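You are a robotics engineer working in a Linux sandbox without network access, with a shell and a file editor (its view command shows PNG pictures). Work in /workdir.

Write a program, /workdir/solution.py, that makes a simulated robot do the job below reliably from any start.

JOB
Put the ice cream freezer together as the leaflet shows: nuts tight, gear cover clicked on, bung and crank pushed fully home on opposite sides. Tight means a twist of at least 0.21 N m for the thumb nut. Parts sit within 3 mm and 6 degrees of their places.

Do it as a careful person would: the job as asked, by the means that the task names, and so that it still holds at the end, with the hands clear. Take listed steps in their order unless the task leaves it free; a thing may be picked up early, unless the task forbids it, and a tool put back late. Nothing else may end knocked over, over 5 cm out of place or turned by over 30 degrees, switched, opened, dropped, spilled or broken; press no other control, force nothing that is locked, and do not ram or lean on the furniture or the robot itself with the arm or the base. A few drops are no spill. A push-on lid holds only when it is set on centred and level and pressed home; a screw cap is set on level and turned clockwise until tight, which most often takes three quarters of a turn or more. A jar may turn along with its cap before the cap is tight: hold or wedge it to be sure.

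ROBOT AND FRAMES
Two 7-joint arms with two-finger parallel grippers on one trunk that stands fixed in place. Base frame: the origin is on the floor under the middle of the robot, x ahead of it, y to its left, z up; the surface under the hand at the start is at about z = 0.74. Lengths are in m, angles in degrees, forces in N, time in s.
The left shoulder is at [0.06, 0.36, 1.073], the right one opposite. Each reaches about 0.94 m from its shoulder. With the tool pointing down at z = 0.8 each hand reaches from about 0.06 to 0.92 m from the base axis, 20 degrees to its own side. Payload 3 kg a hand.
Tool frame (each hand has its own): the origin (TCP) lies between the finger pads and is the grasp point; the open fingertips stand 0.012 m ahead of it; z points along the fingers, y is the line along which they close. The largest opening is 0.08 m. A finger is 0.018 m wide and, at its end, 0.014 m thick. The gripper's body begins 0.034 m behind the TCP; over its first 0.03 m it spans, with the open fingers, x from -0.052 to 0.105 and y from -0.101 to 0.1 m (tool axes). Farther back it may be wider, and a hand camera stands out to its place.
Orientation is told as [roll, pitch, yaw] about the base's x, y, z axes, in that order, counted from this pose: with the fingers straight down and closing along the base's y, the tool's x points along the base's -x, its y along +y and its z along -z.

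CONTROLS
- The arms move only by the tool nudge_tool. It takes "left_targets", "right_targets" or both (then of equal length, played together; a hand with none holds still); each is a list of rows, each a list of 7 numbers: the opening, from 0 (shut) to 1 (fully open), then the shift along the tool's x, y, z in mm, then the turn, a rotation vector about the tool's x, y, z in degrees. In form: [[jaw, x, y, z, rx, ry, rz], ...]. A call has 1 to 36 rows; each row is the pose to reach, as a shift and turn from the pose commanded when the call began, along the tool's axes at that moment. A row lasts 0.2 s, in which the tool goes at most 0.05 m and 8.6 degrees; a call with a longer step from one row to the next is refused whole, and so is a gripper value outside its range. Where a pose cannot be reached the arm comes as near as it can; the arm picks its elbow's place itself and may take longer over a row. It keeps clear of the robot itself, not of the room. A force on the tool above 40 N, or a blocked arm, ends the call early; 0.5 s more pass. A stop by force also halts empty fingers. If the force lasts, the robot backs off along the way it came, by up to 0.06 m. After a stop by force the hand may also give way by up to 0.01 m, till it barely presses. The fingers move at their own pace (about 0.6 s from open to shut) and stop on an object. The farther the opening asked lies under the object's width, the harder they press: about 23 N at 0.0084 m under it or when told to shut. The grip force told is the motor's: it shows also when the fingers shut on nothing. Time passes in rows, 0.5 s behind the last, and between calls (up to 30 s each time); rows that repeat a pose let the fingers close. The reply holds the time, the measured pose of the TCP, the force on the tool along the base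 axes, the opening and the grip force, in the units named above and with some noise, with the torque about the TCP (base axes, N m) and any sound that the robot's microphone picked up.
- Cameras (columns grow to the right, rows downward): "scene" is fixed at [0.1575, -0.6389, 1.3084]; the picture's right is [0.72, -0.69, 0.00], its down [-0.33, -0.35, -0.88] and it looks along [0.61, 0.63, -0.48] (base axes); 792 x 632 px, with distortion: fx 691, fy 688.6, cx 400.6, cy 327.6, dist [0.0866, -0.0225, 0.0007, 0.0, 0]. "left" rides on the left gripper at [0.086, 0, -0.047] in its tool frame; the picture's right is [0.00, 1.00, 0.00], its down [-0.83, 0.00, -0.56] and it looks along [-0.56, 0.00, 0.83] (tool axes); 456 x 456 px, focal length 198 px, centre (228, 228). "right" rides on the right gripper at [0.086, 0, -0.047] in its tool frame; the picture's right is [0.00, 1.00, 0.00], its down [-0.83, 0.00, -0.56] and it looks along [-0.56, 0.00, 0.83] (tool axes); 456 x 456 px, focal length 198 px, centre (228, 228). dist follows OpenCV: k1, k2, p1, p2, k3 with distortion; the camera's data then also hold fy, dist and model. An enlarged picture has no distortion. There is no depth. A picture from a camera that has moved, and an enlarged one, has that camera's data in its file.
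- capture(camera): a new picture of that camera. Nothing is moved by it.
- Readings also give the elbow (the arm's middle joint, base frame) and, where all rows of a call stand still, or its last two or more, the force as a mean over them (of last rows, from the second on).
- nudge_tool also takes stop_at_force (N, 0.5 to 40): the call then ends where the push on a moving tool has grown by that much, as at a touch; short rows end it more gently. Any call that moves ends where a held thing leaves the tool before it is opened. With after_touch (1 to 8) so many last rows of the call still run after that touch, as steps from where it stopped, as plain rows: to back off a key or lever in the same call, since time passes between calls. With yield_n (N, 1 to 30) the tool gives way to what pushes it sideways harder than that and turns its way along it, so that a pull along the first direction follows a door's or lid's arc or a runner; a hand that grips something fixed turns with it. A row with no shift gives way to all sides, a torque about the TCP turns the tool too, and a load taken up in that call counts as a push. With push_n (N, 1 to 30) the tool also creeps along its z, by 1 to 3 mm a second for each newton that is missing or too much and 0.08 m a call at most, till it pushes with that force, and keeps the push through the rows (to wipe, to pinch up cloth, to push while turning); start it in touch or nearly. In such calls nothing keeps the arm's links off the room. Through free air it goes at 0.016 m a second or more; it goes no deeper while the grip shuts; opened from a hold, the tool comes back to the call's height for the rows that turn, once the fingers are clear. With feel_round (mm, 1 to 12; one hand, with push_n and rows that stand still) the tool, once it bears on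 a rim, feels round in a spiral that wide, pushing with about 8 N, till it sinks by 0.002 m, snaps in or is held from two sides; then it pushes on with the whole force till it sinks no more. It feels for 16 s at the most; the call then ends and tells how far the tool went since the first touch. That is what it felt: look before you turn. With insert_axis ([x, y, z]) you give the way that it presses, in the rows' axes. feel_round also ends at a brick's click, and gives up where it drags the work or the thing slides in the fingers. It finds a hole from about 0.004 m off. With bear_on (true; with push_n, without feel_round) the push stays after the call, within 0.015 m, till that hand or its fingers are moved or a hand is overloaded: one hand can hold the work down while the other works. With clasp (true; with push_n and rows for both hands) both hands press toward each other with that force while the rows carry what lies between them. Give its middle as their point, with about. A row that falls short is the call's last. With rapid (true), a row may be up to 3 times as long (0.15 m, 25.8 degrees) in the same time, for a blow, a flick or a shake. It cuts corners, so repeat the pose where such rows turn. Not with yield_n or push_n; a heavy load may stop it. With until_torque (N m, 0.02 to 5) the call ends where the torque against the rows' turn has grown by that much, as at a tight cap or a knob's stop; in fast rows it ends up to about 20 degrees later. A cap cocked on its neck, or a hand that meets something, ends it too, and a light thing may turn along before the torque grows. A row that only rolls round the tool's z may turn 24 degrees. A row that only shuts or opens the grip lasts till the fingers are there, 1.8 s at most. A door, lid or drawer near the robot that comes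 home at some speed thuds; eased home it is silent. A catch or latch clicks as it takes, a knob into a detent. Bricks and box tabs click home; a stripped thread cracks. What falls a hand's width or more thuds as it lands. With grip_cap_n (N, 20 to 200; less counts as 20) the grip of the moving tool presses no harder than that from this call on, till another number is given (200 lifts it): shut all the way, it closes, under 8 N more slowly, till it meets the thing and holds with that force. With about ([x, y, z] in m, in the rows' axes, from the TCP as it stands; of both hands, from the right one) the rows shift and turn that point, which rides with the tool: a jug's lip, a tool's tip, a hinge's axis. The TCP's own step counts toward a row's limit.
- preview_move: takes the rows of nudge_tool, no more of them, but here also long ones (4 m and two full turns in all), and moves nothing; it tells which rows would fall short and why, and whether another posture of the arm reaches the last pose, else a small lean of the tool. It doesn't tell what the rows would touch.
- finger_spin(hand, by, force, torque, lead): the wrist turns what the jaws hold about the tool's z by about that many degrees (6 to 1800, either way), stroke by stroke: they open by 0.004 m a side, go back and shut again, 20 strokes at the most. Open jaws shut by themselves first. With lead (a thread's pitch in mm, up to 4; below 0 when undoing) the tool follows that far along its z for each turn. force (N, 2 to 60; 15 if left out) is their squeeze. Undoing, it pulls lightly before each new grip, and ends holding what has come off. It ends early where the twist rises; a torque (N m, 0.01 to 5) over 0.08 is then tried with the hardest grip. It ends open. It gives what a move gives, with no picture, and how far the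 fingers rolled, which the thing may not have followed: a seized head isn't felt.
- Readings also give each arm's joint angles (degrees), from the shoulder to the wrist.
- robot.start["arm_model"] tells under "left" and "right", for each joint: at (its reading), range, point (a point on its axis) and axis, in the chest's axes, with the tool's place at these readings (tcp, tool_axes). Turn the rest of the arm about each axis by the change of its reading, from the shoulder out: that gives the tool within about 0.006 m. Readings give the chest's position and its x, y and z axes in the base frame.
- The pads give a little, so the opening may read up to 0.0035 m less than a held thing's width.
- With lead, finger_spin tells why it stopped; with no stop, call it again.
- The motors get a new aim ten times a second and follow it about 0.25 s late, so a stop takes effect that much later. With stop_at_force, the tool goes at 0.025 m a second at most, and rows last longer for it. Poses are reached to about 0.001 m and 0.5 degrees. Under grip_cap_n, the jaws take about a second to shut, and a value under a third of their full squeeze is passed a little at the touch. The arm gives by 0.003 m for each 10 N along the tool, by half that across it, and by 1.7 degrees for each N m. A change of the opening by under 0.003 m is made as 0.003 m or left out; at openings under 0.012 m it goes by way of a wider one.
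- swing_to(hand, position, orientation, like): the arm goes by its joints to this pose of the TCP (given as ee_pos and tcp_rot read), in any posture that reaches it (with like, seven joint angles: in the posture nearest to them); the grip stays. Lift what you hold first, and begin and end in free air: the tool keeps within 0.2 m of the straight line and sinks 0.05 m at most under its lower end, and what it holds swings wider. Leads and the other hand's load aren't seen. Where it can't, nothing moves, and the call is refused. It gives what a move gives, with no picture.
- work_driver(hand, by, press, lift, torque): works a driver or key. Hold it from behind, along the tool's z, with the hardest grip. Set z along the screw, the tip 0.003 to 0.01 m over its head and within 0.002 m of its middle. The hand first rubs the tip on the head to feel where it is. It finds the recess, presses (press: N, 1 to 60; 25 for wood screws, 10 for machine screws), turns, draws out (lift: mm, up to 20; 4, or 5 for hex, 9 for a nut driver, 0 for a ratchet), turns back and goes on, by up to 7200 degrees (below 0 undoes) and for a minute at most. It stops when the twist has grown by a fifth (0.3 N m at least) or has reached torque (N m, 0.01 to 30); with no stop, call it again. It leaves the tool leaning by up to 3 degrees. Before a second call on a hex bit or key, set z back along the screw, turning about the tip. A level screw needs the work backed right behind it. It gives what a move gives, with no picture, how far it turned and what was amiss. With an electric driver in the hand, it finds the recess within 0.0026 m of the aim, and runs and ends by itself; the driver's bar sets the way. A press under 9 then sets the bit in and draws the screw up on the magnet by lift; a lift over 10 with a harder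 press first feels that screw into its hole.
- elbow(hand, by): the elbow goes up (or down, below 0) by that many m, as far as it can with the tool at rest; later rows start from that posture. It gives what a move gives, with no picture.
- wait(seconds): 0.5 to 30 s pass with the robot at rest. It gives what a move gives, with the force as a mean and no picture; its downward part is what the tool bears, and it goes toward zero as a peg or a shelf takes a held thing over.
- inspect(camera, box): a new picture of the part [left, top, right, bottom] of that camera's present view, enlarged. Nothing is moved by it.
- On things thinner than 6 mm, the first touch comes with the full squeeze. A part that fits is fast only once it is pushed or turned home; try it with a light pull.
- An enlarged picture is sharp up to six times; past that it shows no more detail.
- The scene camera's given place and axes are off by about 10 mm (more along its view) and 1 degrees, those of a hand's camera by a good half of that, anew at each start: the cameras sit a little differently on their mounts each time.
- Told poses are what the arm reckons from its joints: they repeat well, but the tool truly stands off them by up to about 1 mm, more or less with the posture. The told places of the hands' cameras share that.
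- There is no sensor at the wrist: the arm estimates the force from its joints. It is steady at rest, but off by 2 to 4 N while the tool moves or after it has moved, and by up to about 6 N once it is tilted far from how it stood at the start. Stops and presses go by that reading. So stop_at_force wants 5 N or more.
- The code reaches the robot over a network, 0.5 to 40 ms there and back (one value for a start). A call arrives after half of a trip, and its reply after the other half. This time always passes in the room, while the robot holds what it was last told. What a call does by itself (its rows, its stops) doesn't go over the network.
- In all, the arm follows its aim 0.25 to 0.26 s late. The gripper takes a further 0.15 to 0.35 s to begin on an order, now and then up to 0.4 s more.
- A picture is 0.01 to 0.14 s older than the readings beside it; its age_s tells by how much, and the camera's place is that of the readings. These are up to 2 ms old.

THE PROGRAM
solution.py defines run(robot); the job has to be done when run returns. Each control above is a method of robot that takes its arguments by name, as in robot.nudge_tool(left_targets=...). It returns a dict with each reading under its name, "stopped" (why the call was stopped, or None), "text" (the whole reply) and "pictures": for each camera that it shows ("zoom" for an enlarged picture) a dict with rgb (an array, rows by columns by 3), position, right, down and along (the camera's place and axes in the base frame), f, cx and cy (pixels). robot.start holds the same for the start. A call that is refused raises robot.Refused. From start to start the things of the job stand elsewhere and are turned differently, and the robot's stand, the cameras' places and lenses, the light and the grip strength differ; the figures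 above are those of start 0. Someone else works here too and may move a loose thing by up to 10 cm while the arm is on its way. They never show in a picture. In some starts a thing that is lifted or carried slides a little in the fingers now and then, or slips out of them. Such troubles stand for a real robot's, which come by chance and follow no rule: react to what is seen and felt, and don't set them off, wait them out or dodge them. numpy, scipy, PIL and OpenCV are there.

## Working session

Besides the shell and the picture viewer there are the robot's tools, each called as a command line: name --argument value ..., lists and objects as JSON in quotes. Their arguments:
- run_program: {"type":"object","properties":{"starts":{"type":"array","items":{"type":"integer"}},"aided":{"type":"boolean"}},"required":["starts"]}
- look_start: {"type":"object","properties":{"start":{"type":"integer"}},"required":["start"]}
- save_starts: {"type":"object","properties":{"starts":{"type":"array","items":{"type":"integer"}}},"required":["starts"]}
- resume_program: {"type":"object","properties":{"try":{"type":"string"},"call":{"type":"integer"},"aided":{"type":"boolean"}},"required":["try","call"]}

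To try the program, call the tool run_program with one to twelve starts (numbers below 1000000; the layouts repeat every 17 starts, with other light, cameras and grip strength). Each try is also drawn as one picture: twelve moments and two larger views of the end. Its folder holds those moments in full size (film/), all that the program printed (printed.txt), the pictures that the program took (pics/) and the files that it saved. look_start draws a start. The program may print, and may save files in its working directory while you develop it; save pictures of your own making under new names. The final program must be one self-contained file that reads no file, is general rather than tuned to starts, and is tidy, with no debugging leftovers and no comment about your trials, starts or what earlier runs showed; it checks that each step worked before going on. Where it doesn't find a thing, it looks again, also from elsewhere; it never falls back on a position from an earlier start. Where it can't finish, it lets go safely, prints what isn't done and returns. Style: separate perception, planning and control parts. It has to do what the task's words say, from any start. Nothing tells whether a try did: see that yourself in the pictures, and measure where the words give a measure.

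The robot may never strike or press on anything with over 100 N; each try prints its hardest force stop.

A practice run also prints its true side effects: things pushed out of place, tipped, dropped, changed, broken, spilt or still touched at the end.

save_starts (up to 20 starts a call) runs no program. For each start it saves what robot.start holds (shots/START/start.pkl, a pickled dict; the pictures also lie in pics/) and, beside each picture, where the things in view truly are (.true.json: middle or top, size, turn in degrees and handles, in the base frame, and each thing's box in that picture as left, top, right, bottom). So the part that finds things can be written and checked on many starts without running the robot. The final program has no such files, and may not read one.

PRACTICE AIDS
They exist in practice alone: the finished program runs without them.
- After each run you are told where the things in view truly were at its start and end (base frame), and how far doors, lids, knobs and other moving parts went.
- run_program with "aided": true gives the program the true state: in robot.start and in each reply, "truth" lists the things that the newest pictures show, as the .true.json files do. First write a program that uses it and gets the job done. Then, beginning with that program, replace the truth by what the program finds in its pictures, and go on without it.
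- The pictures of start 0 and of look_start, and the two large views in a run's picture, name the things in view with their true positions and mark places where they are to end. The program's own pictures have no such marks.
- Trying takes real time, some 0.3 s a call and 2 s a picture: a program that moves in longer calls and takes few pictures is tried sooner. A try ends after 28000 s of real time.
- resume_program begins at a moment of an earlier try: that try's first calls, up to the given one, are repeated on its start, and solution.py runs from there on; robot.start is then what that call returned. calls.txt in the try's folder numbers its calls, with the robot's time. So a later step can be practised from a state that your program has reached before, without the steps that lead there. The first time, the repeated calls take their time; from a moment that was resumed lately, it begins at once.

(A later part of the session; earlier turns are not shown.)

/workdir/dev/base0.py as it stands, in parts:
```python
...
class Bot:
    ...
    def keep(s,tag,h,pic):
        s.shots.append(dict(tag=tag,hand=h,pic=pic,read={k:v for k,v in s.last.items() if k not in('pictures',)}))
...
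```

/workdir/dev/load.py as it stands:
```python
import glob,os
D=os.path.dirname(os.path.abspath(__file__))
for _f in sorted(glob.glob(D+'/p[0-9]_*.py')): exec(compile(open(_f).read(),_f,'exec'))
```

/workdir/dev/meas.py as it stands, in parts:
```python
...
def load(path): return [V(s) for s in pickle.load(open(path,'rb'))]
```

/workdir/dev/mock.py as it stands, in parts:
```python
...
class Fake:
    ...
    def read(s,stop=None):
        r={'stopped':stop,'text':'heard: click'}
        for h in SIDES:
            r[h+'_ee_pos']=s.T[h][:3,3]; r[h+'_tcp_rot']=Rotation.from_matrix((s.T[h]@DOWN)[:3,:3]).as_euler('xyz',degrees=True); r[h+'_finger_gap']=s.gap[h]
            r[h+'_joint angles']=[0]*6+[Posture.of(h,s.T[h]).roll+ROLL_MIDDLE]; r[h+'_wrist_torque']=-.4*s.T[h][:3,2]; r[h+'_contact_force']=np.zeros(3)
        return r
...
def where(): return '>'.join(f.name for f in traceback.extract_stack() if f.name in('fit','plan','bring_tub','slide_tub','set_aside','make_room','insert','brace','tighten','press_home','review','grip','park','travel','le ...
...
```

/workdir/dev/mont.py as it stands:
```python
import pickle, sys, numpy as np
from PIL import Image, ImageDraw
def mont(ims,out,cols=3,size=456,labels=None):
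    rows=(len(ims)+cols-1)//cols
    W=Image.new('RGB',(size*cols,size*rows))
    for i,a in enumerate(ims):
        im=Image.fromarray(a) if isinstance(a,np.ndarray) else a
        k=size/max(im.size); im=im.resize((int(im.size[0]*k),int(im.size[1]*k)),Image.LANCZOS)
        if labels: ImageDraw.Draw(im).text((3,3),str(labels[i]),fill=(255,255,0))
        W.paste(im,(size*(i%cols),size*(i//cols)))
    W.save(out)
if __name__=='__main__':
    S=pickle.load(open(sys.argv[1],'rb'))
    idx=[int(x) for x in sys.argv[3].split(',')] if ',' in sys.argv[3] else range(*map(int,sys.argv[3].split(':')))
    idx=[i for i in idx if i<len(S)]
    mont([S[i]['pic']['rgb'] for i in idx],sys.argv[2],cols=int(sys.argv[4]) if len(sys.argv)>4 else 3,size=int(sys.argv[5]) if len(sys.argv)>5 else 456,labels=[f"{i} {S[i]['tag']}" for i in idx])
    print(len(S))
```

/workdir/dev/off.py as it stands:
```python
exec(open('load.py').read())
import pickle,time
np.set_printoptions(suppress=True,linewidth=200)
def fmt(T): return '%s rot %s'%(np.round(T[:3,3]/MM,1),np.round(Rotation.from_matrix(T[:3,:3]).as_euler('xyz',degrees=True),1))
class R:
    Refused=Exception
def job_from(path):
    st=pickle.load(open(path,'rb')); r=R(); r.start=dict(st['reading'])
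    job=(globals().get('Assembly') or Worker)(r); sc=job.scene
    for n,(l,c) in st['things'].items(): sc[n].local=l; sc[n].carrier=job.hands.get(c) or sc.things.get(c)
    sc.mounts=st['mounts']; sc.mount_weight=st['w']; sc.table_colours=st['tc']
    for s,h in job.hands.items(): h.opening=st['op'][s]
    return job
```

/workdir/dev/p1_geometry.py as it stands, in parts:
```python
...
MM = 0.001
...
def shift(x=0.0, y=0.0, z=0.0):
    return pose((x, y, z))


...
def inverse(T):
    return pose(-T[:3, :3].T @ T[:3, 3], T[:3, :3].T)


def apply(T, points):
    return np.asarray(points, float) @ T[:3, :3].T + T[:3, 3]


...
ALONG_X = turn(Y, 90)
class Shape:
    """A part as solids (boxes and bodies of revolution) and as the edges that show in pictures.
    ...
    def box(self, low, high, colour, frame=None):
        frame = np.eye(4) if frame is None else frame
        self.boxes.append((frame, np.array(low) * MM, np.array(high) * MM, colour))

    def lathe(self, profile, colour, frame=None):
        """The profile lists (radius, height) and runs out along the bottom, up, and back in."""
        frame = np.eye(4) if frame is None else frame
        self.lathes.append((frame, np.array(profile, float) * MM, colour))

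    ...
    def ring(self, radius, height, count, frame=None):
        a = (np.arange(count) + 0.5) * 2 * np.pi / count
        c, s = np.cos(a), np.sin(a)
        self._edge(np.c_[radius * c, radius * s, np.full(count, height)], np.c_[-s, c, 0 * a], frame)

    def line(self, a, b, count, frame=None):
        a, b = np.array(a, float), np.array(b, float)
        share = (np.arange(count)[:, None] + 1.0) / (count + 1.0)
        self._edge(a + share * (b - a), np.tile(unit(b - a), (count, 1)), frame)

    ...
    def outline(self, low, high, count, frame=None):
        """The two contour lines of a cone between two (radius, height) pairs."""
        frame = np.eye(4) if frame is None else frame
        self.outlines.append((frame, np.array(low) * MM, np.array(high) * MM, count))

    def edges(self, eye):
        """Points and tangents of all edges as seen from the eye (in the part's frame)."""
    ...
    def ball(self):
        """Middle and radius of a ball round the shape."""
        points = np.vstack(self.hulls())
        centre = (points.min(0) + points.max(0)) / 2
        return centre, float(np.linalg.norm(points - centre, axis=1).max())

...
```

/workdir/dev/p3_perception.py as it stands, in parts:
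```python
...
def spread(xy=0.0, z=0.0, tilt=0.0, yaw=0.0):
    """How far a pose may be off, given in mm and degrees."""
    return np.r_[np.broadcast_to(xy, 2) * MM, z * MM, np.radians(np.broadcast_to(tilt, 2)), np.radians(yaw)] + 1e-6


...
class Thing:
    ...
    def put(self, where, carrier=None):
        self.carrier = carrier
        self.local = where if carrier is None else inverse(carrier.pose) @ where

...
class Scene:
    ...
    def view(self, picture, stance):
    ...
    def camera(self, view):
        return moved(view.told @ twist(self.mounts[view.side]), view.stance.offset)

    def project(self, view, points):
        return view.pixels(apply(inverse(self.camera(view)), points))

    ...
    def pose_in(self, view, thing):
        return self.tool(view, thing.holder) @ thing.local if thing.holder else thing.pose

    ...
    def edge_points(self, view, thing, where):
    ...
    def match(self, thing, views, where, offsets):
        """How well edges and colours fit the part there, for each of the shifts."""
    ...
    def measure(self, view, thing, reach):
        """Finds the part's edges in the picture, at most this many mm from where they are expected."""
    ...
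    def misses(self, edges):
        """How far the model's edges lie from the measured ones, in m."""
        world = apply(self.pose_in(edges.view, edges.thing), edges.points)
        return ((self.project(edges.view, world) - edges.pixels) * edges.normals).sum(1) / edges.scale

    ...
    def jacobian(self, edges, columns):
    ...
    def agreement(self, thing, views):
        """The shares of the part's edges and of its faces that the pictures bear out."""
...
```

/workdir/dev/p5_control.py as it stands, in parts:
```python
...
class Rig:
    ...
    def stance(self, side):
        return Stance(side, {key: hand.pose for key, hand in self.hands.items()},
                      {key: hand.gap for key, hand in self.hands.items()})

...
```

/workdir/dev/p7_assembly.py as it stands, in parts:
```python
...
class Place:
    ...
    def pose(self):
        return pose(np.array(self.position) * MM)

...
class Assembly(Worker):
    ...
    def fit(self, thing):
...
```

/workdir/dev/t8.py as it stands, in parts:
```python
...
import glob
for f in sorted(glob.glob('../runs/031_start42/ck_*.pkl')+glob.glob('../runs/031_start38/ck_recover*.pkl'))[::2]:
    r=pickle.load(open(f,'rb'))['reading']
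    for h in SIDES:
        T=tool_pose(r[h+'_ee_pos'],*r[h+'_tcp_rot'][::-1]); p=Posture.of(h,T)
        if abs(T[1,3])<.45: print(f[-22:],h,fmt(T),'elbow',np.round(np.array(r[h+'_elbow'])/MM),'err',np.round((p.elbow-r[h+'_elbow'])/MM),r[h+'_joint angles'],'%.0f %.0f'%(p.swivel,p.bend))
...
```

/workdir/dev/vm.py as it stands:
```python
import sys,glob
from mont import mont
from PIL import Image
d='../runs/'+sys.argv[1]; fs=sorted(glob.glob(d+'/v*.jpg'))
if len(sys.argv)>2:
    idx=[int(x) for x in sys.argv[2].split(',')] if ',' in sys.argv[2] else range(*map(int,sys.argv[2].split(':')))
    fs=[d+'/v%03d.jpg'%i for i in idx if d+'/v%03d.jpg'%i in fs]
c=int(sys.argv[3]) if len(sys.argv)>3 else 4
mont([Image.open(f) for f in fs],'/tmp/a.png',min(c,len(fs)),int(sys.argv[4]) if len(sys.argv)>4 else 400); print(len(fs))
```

```bash
cd /workdir/dev; sed -n 574,583p ../runs/031_start38/log.txt | cut -c1-200; ls ../runs/031_start38/pics | grep -E "^4(8|9)" | tr '\n' ' '; python3 vm.py 031_start38 163,164,165,169,170,171 3 456
```

```text
485 nudge_tool right 15 [0.0, -163.3, 167.9, -151.8, -86.1, -31.6, 30.7] {} -> [0.5516, -0.0645, 0.9381] [90.3, -0.3, 39.9] F [3.3, 1.0, -3.7] gap 0.0229 32 t 775.6  hardest press of base, trunk or ar
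486 nudge_tool right 1 [0.0, -0.5, -0.7, 0.1, -0.0, 0.0, -0.3] {} -> [0.5518, -0.0628, 0.9366] [90.2, -0.9, 40.1] F [3.0, 0.1, -1.6] gap 0.0229 32 t 776.4  hardest press of base, trunk or arm so far: 
#  agree crank [0.69 0.84]  right [-8.8 -1.   3. ] rot [-89.8  -0.3  -0.3] v164
#  agree tub [0.81 0.83]   [682.6  46.4 739.6] rot [   0.3   -0.2 -140.6] v166
#  agree frame [0.94 0.83]  tub [  0.1  -1.1 177.9] rot [ 0.2 -0.   0.5] v168
489 nudge_tool right 1 [0.0, -0.3, 3.7, -0.9, -0.0, 0.2, 1.7] {} -> [0.5526, -0.0639, 0.9403] [90.3, 0.9, 40.6] F [1.8, 0.5, -2.1] gap 0.0229 32 t 777.8  hardest press of base, trunk or arm so far: 46
490 nudge_tool right 3 [0.0, -12.3, 0.1, 0.2, 0.1, -0.3, -0.1] {} -> [0.5612, -0.0553, 0.94] [90.3, 0.9, 40.1] F [1.9, -1.1, -3.8] gap 0.0229 32 t 778.9  hardest press of base, trunk or arm so far: 46
#  agree crank [0.77 0.83]  right [-9.  -0.8 10.2] rot [-89.   19.3   1.5] v170
#  agree tub [0.64 0.59]   [682.3  44.6 739.9] rot [   0.1   -0.1 -141.1] v172
#  agree frame [0.63 0.65]  tub [  0.1  -1.1 177.9] rot [ 0.2 -0.   0.5] v174
486_zoom.json 486_zoom.png 487_zoom.json 487_zoom.png 490_zoom.json 490_zoom.png 498_zoom.json 498_zoom.png 6
```

View /tmp/a.png

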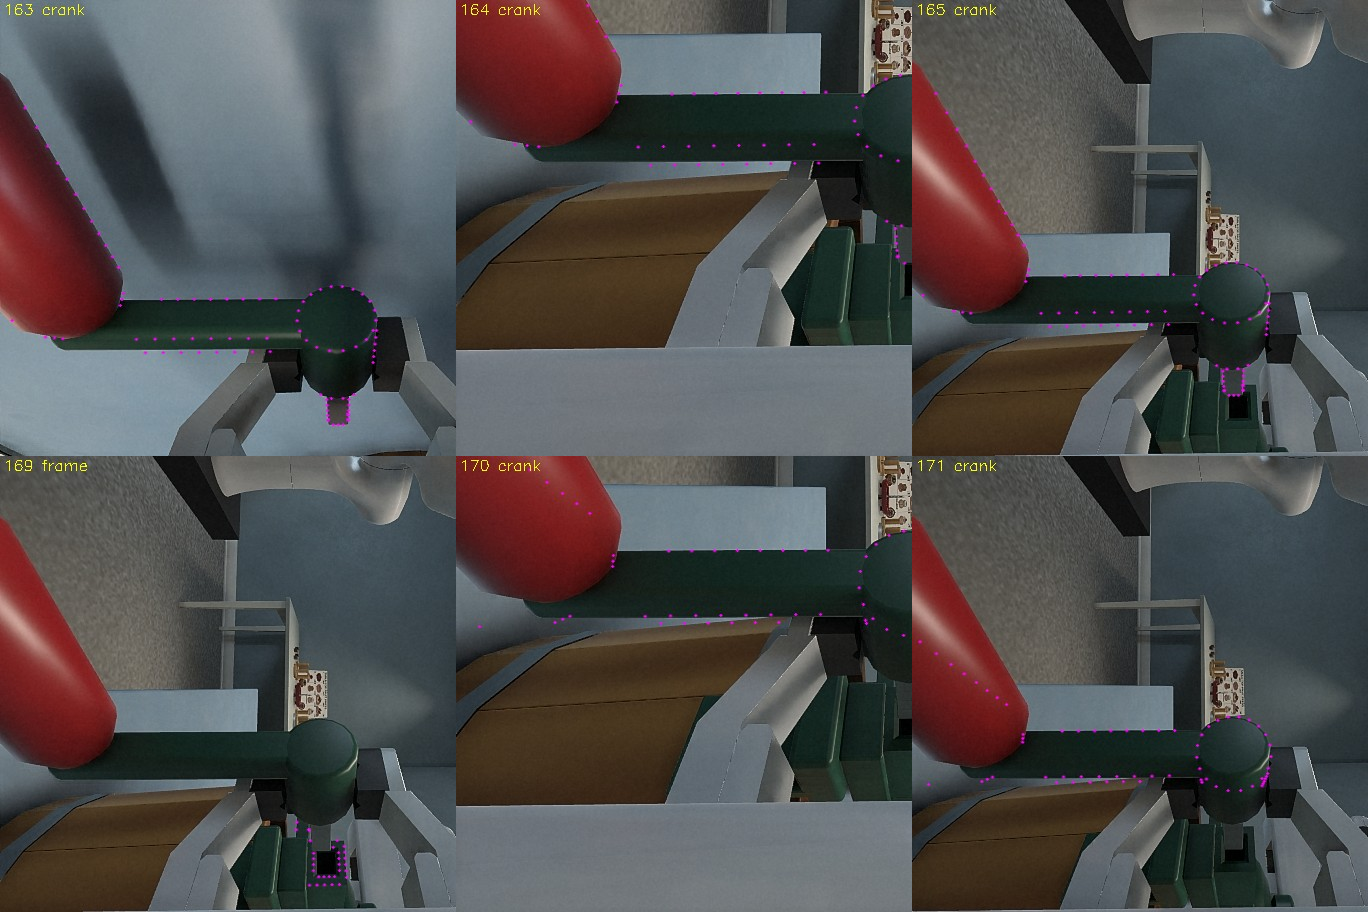

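```bash
cd /workdir/dev; cat > replay.py <<'E'
# rebuilds scene state and views for each '# agree' line of a run's log
exec(open('off.py').read())
import re,json,copy
from PIL import Image
NUM=r'-?\d+\.?\d*(?:e-?\d+)?'
def nums(s): return [float(x) for x in re.findall(NUM,s)]
def events(run):
    d=f'../runs/{run}/'; job=None; tools={}; gaps={}; n=0; views=None; L=open(d+'log.txt').read().split('\n')
    for i,l in enumerate(L):
        if m:=re.match(r'## \[(\d+)\] checkpoint (\S+)',l):
            job=job_from(d+f'ck_{m[2]}.pkl'); sc=job.scene; n=int(m[1]); views=None
        elif job and (m:=re.match(r'(\d+) \w+ (left|right) .*-> (\[.*?\]) (\[.*?\]) F .* gap (\S+)',l)):
            n=int(m[1]); R=job.rig.reading; R[m[2]+'_ee_pos']=nums(m[3]); R[m[2]+'_tcp_rot']=nums(m[4]); R[m[2]+'_finger_gap']=float(m[5]); views=None
            if l.split()[1]=='nudge_tool': side=m[2]
        elif job and (m:=re.match(r'## \[\d+\] release (.*?) \[',l)): sc[m[1]].put(sc[m[1]].pose,job.tub)
        elif job and (m:=re.match(r'## \[\d+\] (?:find|DONE) (.*?) (?:\d+ )?(\[.*?\]) rot (\[.*?\])',l)):
            sc[m[1]].local=pose(np.array(nums(m[2]))*MM,Rotation.from_euler('xyz',nums(m[3]),degrees=True).as_matrix())
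            if ' find ' in l: sc[m[1]].carrier=None
        elif job and (m:=re.match(r'#  agree (.*?) (\[.*?\]) (NO)? ?(\w*) (\[.*?\]) rot (\[.*?\]) v(\d+)',l)):
            t=sc[m[1]]; car=job.hands.get(m[4]) or sc.things.get(m[4])
            before=t.pose if t.known else None
            if views is None:
                nxt=next((int(x.split()[0]) for x in L[i:] if x[:1].isdigit()),n+3)
                def views(n=n,nxt=nxt,st=job.rig.stance(side),sc=sc,cache=[]):
                    if not cache:
                        for k in range(n,nxt-1):
                            for f in glob.glob(d+f'pics/{k:03d}_*.png'):
                                p=json.load(open(f[:-3]+'json')); p['rgb']=np.array(Image.open(f).convert('RGB')); cache.append(sc.view(p,st))
                    return cache
            after=pose(np.array(nums(m[5]))*MM,Rotation.from_euler('xyz',nums(m[6]),degrees=True).as_matrix())
            old=(t.local,t.carrier); t.local,t.carrier=after,car
            yield dict(job=job,sc=sc,thing=t,views=views,n=n,v=int(m[7]),ok=not m[3],agree=nums(m[2]),old=old,run=run)
            t.local,t.carrier=(old if m[3] and old[1] is car else (after,car))
def overlay(sc,view,things,k=1):
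    im=cv2.resize(view.rgb,None,fx=k,fy=k,interpolation=cv2.INTER_CUBIC).copy()
    for t in things:
        w=sc.pose_in(view,t); P=sc.edge_points(view,t,w)[0]
        for u in sc.project(view,apply(w,P)): cv2.circle(im,tuple(int(x) for x in ((u+.5)*k-.5)*16),20,(255,0,255),-1,cv2.LINE_AA,4)
    return Image.fromarray(im)
E
cat > g1.py <<'E'
# per edge group: hit rate and mean miss
exec(open('replay.py').read())
import sys,collections
name=sys.argv[1]; S=collections.defaultdict(list); ims=[]
for run in sys.argv[2:]:
  for e in events(run):
    t,sc=e['thing'],e['sc']
    if t.kind!=name or not e['ok'] or e['agree'][0]<.6 or (name=='crank' and e['v']==170): continue
    for v in e['views']():
        ed=sc.measure(v,t,2.5)
        if not ed or ed.scale<1200: continue
        w=sc.pose_in(v,t); eye=apply(inverse(w),sc.camera(v)[:3,3]); sh=t.shape
        P=sh.edges(eye)[0]; lab=[f'{np.round(p[0]/MM,0)}..{np.round(p[-1]/MM,0)}' for p in sh.points for _ in p]
        lab+=['outline z%.0f x%.0f'%(round(p[2]/MM/5)*5,round(p[0]/MM/20)*20 if name=='crank' else 0) for p in P[len(lab):]]
        dist,idx=cKDTree(P).query(ed.points); miss=sc.misses(ed)
        c=sc.project(v,apply(w,sh.ball()[0])); 
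        for d,i,m,f in zip(dist,idx,miss,ed.found):
            if d<1e-6: S[lab[i]].append((f and abs(m)<.6*MM,f,abs(m)/MM))
        ims.append(overlay(sc,v,[t],2))
for k,a in S.items():
    a=np.array(a,float); print('%-50s n %4d hit %.2f found %.2f |miss| %.2f'%(k,len(a),a[:,0].mean(),a[:,1].mean(),np.median(a[a[:,1]>0,2]) if a[:,1].any() else -1))
from mont import mont
mont(ims[::max(1,len(ims)//6)][:6],'/tmp/a.png',3,620); print(len(ims))
E
export OMP_NUM_THREADS=1; python3 g1.py cover 031_start37 031_start38 031_start39
```

```text
[37.  3.  4.]..[37. -3.  4.]                       n   51 hit 0.43 found 0.92 |miss| 0.64
[36.  7. 13.]..[36. -7. 13.]                       n   40 hit 0.33 found 0.85 |miss| 1.07
[30.  4. 20.]..[30. -4. 20.]                       n   72 hit 0.22 found 0.68 |miss| 0.95
[11.  1. 41.]..[11. -1. 41.]                       n   73 hit 0.19 found 0.64 |miss| 0.92
outline z5 x0                                      n    6 hit 0.00 found 0.83 |miss| 0.93
outline z10 x0                                     n   21 hit 0.14 found 1.00 |miss| 1.12
outline z15 x0                                     n   18 hit 0.17 found 0.61 |miss| 1.08
outline z20 x0                                     n    6 hit 0.50 found 1.00 |miss| 0.63
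outline z30 x0                                     n    8 hit 0.12 found 0.50 |miss| 0.79
outline z35 x0                                     n   16 hit 0.12 found 0.50 |miss| 1.69
outline z40 x0                                     n    8 hit 0.12 found 0.38 |miss| 1.40
4
```

View /tmp/a.png

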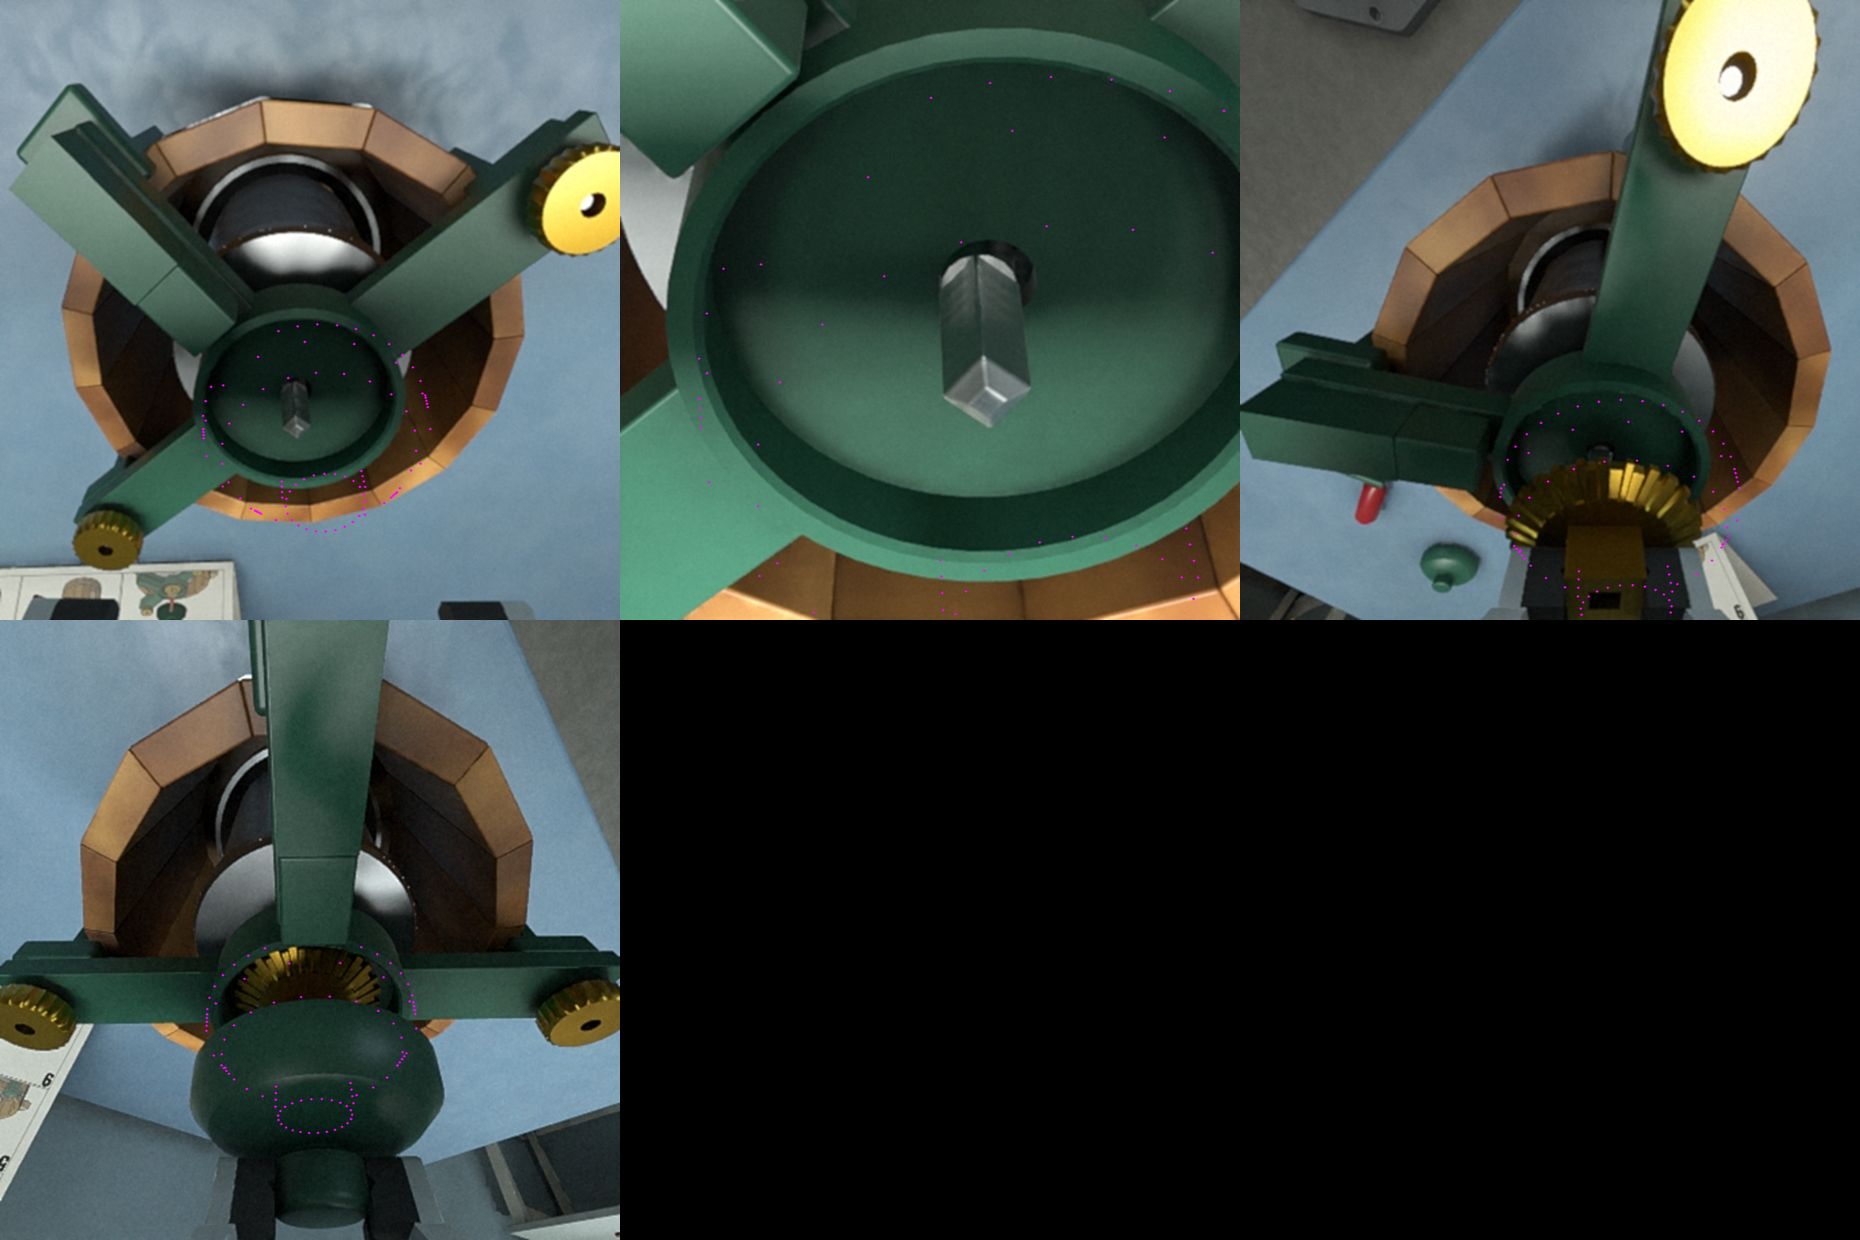

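```bash
cd /workdir/dev; grep -cE "capture|inspect" ../runs/031_start38/calls.txt; ls ../runs/031_start38/pics/*.png | wc -l;  ls ../runs/031_start38/pics/*.png | head -24 | xargs -n1 basename | tr '\n' ' '; grep -E "capture|inspect" ../runs/031_start38/calls.txt | head -22 | awk '{printf "%s:%s ",$1,$4}'
```

```text
161
164
000_left.png 000_right.png 000_scene.png 003_left.png 004_zoom.png 007_left.png 008_zoom.png 010_left.png 011_zoom.png 015_right.png 016_zoom.png 019_right.png 020_zoom.png 022_right.png 023_zoom.png 028_zoom.png 036_zoom.png 043_zoom.png 046_zoom.png 054_zoom.png 061_zoom.png 064_zoom.png 075_left.png 079_zoom.png 3:capture 4:inspect 6:capture 7:inspect 9:capture 10:inspect 13:capture 14:inspect 16:capture 17:inspect 19:capture 20:inspect 23:inspect 30:inspect 36:inspect 38:inspect 45:inspect 51:inspect 53:inspect 62:capture 65:inspect 69:inspect 
```

```bash
cd /workdir/dev; python3 - <<'E'
s=open('replay.py').read()
s=s.replace("    for i,l in enumerate(L):\n","    calls=[int(x.split()[0]) for x in open(d+'calls.txt') if 'capture' in x or 'inspect' in x]\n    files=dict(zip(calls[::-1],sorted(glob.glob(d+'pics/*.png'),key=lambda f:int(os.path.basename(f).split('_')[0]))[::-1]))\n    for i,l in enumerate(L):\n")
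s=s.replace("""                        for k in range(n,nxt-1):
                            for f in glob.glob(d+f'pics/{k:03d}_*.png'):""","""                        for k in range(n+1,nxt):
                            for f in [files[k]] if k in files else []:""")
open('replay.py','w').write(s)
E
export OMP_NUM_THREADS=1; python3 g1.py cover 031_start37 031_start38 031_start39
```

```text
[37.  3.  4.]..[37. -3.  4.]                       n  477 hit 0.78 found 0.96 |miss| 0.25
[36.  7. 13.]..[36. -7. 13.]                       n  410 hit 0.66 found 0.90 |miss| 0.28
[30.  4. 20.]..[30. -4. 20.]                       n  678 hit 0.66 found 0.96 |miss| 0.33
[11.  1. 41.]..[11. -1. 41.]                       n  664 hit 0.45 found 0.99 |miss| 0.66
outline z5 x0                                      n   64 hit 0.83 found 1.00 |miss| 0.41
outline z10 x0                                     n  192 hit 0.95 found 1.00 |miss| 0.27
outline z15 x0                                     n  168 hit 0.95 found 1.00 |miss| 0.11
outline z20 x0                                     n   62 hit 1.00 found 1.00 |miss| 0.07
outline z30 x0                                     n   52 hit 0.87 found 1.00 |miss| 0.28
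outline z35 x0                                     n  104 hit 0.86 found 1.00 |miss| 0.29
outline z40 x0                                     n   52 hit 0.85 found 1.00 |miss| 0.25
outline z25 x0                                     n   12 hit 0.75 found 1.00 |miss| 0.09
32
```

View /tmp/a.png

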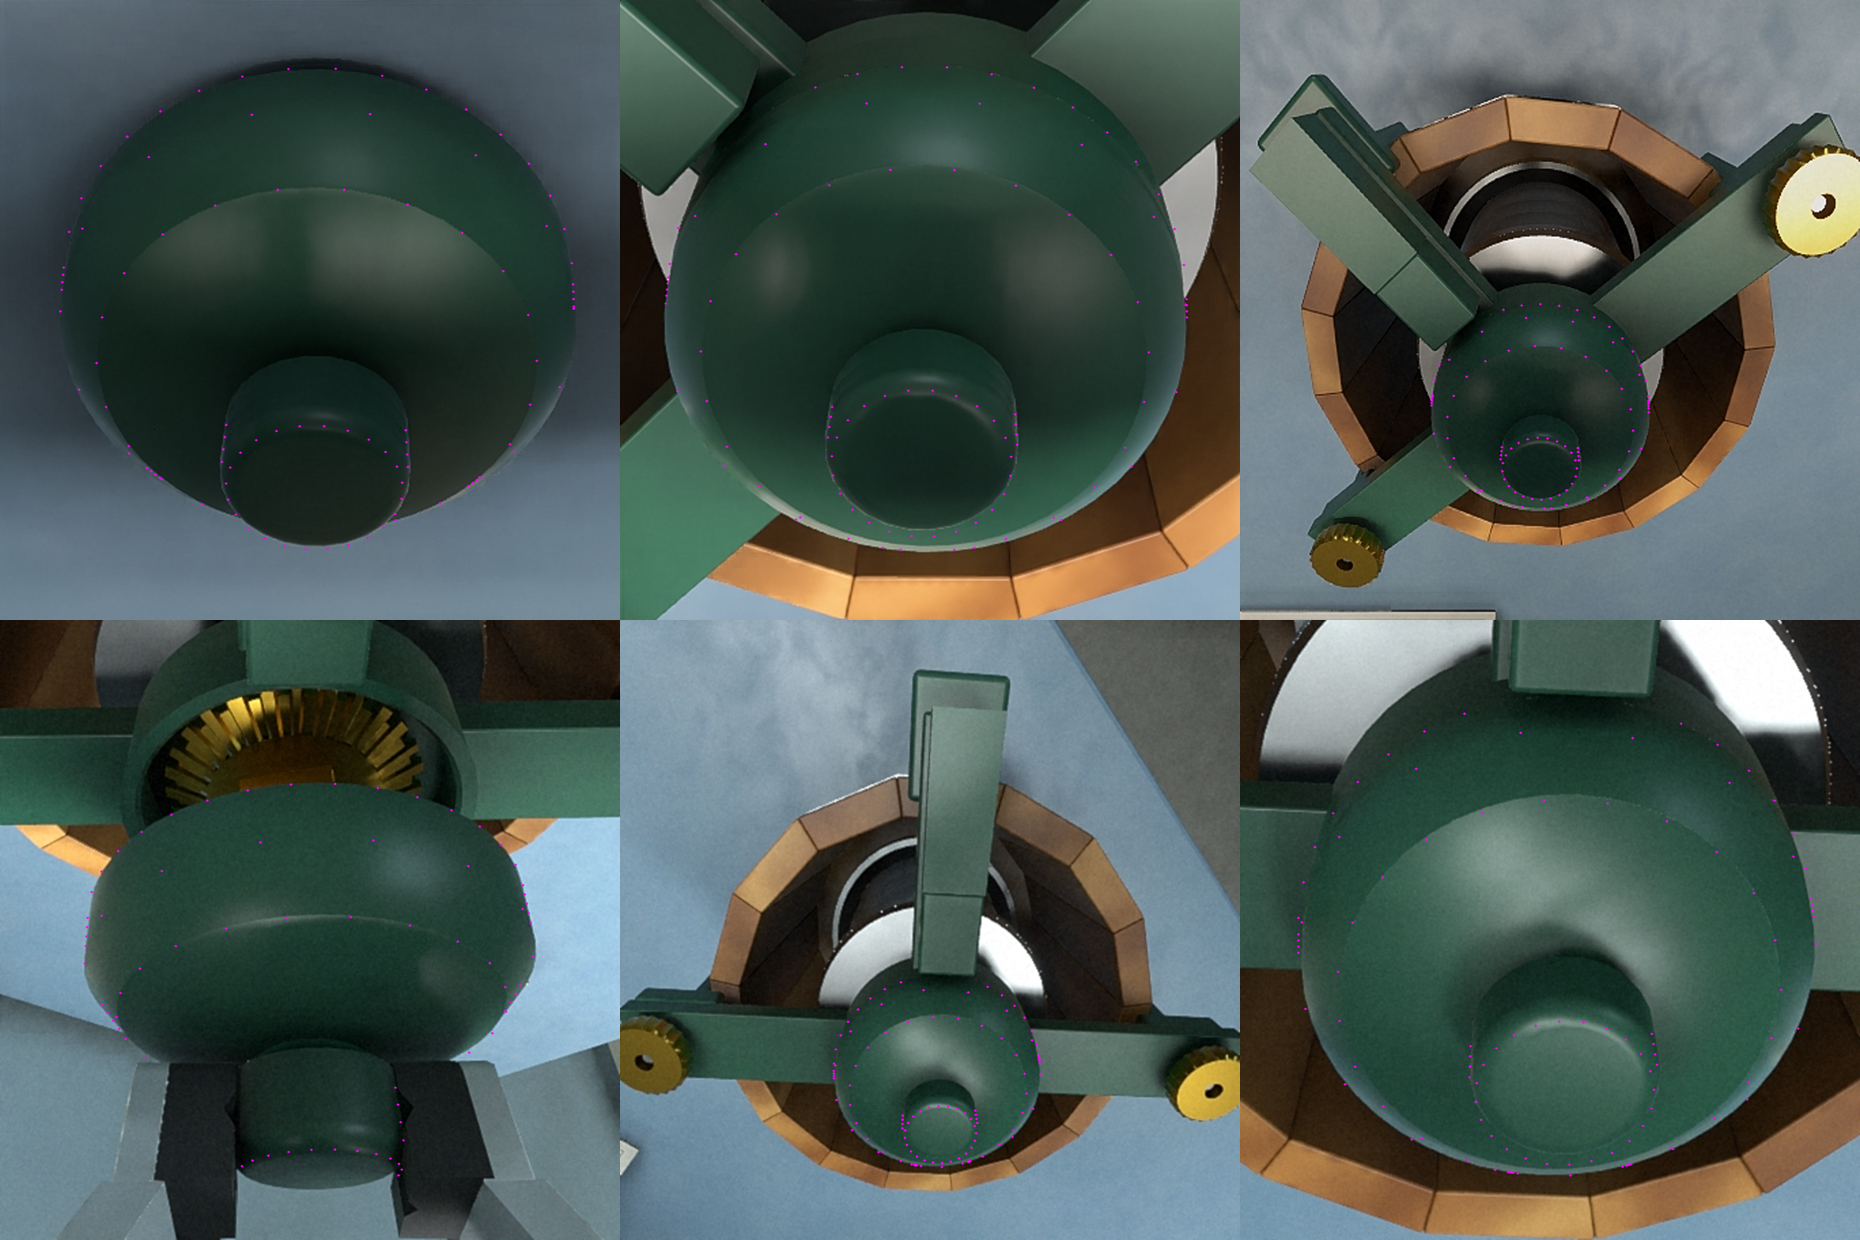

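```bash
cd /workdir/dev; cat > g2.py <<'E'
# joint fit of shape parameters and poses over logged events
exec(open('replay.py').read())
import sys
def collect(kind,runs,keep=lambda e:True):
    out=[]
    for run in runs:
        for e in events(run):
            t=e['thing']
            if t.kind==kind and e['ok'] and e['agree'][0]>.6 and keep(e):
                vs=e['views'](); sc=e['sc']
                snap={n:(x.local,x.carrier) for n,x in sc.things.items()}
                out.append(dict(e,views=vs,snap=snap,reading=dict(e['job'].rig.reading)))
    return out
def enter(e):
    for n,(l,c) in e['snap'].items(): e['sc'][n].local,e['sc'][n].carrier=l,c
    e['job'].rig.reading=dict(e['reading'])
def refine(make,p0,E,freedom,iters=5,sig=1.5):
    p=np.array(p0,float)
    for it in range(iters):
        sh=make(p); alts=[make(p+.05*d) for d in np.eye(len(p))]
        H=np.eye(len(p))/sig**2; g=-(p-p0)/sig**2; ag=[]
        for e in E:
            enter(e); t,sc=e['thing'],e['sc']; t.shape=sh; fr=freedom(e)
            sc.fit({t:fr},e['views'],(2,1) if it else (3,2,1),arm_spread=1e-6); e['snap'][t.name]=(t.local,t.carrier); ag.append(sc.agreement(t,e['views'])[0])
            A=[];B=[];R=[];W=[]
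            for v in e['views']:
                ed=sc.measure(v,t,2.0 if it<2 else 1.2)
                if not ed: continue
                w=sc.pose_in(v,t); eye=apply(inverse(w),sc.camera(v)[:3,3]); P=sh.edges(eye)[0]; d,idx=cKDTree(P).query(ed.points); m=sc.misses(ed)
                Js=[]
                for a in alts:
                    Q=a.edges(eye)[0]; Js.append((sc.misses(replace(ed,points=np.where((d<1e-6)[:,None],Q[idx],ed.points)))-m)/.05 if len(Q)==len(P) else 0*m)
                A.append(np.array(Js).T/MM); B.append(sc.jacobian(ed,{t:[0],v.side:[0],v.stance:[0]})[1][:,:6]/MM); R.append(m/MM)
                gr=max(.2,.4/ed.scale/MM); W.append(ed.found/(1+(m/MM/(2.5*gr))**2)**2/gr**2/4)
            if not A: continue
            A,B,R,W=np.vstack(A),np.vstack(B),np.concatenate(R),np.concatenate(W)
            BB=np.linalg.inv(B.T@(B*W[:,None])+np.diag(fr**-2.)); AB=A.T@(B*W[:,None])
            H+=A.T@(A*W[:,None])-AB@BB@AB.T; g-=A.T@(W*R)-AB@BB@(B.T@(W*R))
        p=p+np.linalg.solve(H,g); print(it,np.round(p,2),'agree %.3f'%np.mean(ag),flush=True)
    print('sd',np.round(np.sqrt(np.diag(np.linalg.inv(H))),2)); return p
def std_freedom(e):
    t=e['thing']
    if t.holder: return spread(xy=(1.5,.5),z=1,tilt=(1,3),yaw=2)
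    return spread(xy=3,z=.3,yaw=3 if t.period else 0)
RUNS=['031_start37','031_start38','031_start39','031_start42']
E
cat > g3.py <<'E'
exec(open('g2.py').read())
def make(p):
    s=Shape(); dome=[(p[0],p[1]),(p[2],p[3]),(p[4],p[5]),(p[6],p[7]),(p[8],40)]
    s.lathe([(0,0),(32,0),(32,4.2),*dome,(10.3,41.5),(0,41.5)],'green')
    for a,b in zip(dome,dome[1:]): s.outline(a,b,4)
    s.ring(*dome[0],40); s.ring(*dome[1],12); s.ring(*dome[2],32); s.ring(*dome[3],20); s.ring(p[9],p[10],16)
    return s
E=collect('cover',RUNS+['030_start1'][:0],lambda e:e['n']<525)
for e in E:
    l,c=e['snap']['cover']
    if c is e['job'].tub: l=l.copy(); l[2,3]=.195; e['snap']['cover']=(l,c)
print(len(E))
refine(make,[37.3,4.2,36.2,12.8,30.1,20.3,11.8,28.5,11.8,11,41],E,std_freedom)
E
export OMP_NUM_THREADS=1; python3 g3.py &
cat > g4.py <<'E'
exec(open('g2.py').read())
def make(p):
    s = Shape()
    h,L,R,xo,xi,w,top,hz,r,a,b,c,r2,x0=p
    s.box((-38, -4, -4), (0, 4, 4), "mirror")
    for j in (h, -h):
        s.line((L, j, -h), (L, j, h), 3)
        s.line((L, -h, j), (L, h, j), 3)
        for k in (h, -h):
            s.line((L, j, k), (0, j, k), 8)
    s.lathe([(0, 0), (R, 0), (R, top), (0, top)], "green", ALONG_X)
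    s.outline((R, 1), (R, 25), 6, ALONG_X)
    s.ring(R-.3, x0, 20, ALONG_X)
    s.ring(R-.3, top, 20, ALONG_X)
    s.box((xi, -w, -80), (xo, w, -10), "green")
    for x, y in itertools.product((xi, xo), (w, -w)):
        s.line((x, y, -14), (x, y, -60), 8)
    handle = shift(z=hz * MM) @ ALONG_X
    profile = [(0, 25), (7, 25), (r, a), (r, b), (r2, c), (0, c)]
    s.lathe(profile, "red", handle)
    for a, b, count in zip(profile[1:4], profile[2:5], (3, 12, 3)):
        s.outline(a, b, count, handle)
    s.ring(r2, c, 14, handle)
    return s
E=collect('crank',RUNS,lambda e:e['v']!=170); print(len(E))
refine(make,[4,-38,12,25,19.5,7,25.6,-72,11.8,33.5,86,95.5,7,0],E,std_freedom)
from mont import mont
ims=[]
for e in E:
    enter(e); ims.append(overlay(e['sc'],e['views'][-1],[e['thing']],2))
mont(ims[:9],'/tmp/a.png',3,600)
E
python3 g4.py > /tmp/g4.txt; wait; cat /tmp/g4.txt
```

```text
14
0 [37.27  3.25 36.46 12.49 30.29 19.63 11.94 28.31 11.95 10.93 40.59] agree 0.830
1 [37.2   3.17 36.49 12.76 30.3  19.64 12.   28.51 12.06 10.81 40.65] agree 0.848
2 [37.16  3.22 36.48 13.04 30.28 19.68 12.03 28.64 12.14 10.73 40.74] agree 0.851
3 [37.14  3.25 36.45 13.27 30.27 19.71 12.03 28.69 12.19 10.67 40.81] agree 0.854
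4 [37.13  3.27 36.44 13.38 30.26 19.72 12.03 28.72 12.21 10.63 40.86] agree 0.858
sd [0.1  0.38 0.1  0.37 0.08 0.34 0.05 0.32 0.09 0.05 0.29]
8
0 [  3.95 -37.82  11.97  25.03  19.57   6.91  25.79 -72.13  11.91  34.41  86.59  95.32   7.32   0.75] agree 0.870
1 [  3.93 -37.85  11.96  25.09  19.65   6.85  25.83 -72.16  11.99  35.03  87.38  95.25   7.19   0.92] agree 0.877
2 [  3.91 -37.9   11.95  25.12  19.66   6.82  25.81 -72.15  12.    35.16  87.61  95.18   7.21   0.94] agree 0.880
3 [  3.91 -37.9   11.95  25.13  19.64   6.8   25.78 -72.14  12.    35.18  87.56  95.11   7.29   0.93] agree 0.875
4 [  3.91 -37.88  11.95  25.16  19.64   6.78  25.78 -72.13  12.    35.18  87.5   95.09   7.39   0.94] agree 0.871
sd [0.05 0.39 0.04 0.24 0.25 0.04 0.27 0.17 0.04 0.43 0.46 0.28 0.35 0.28]
```

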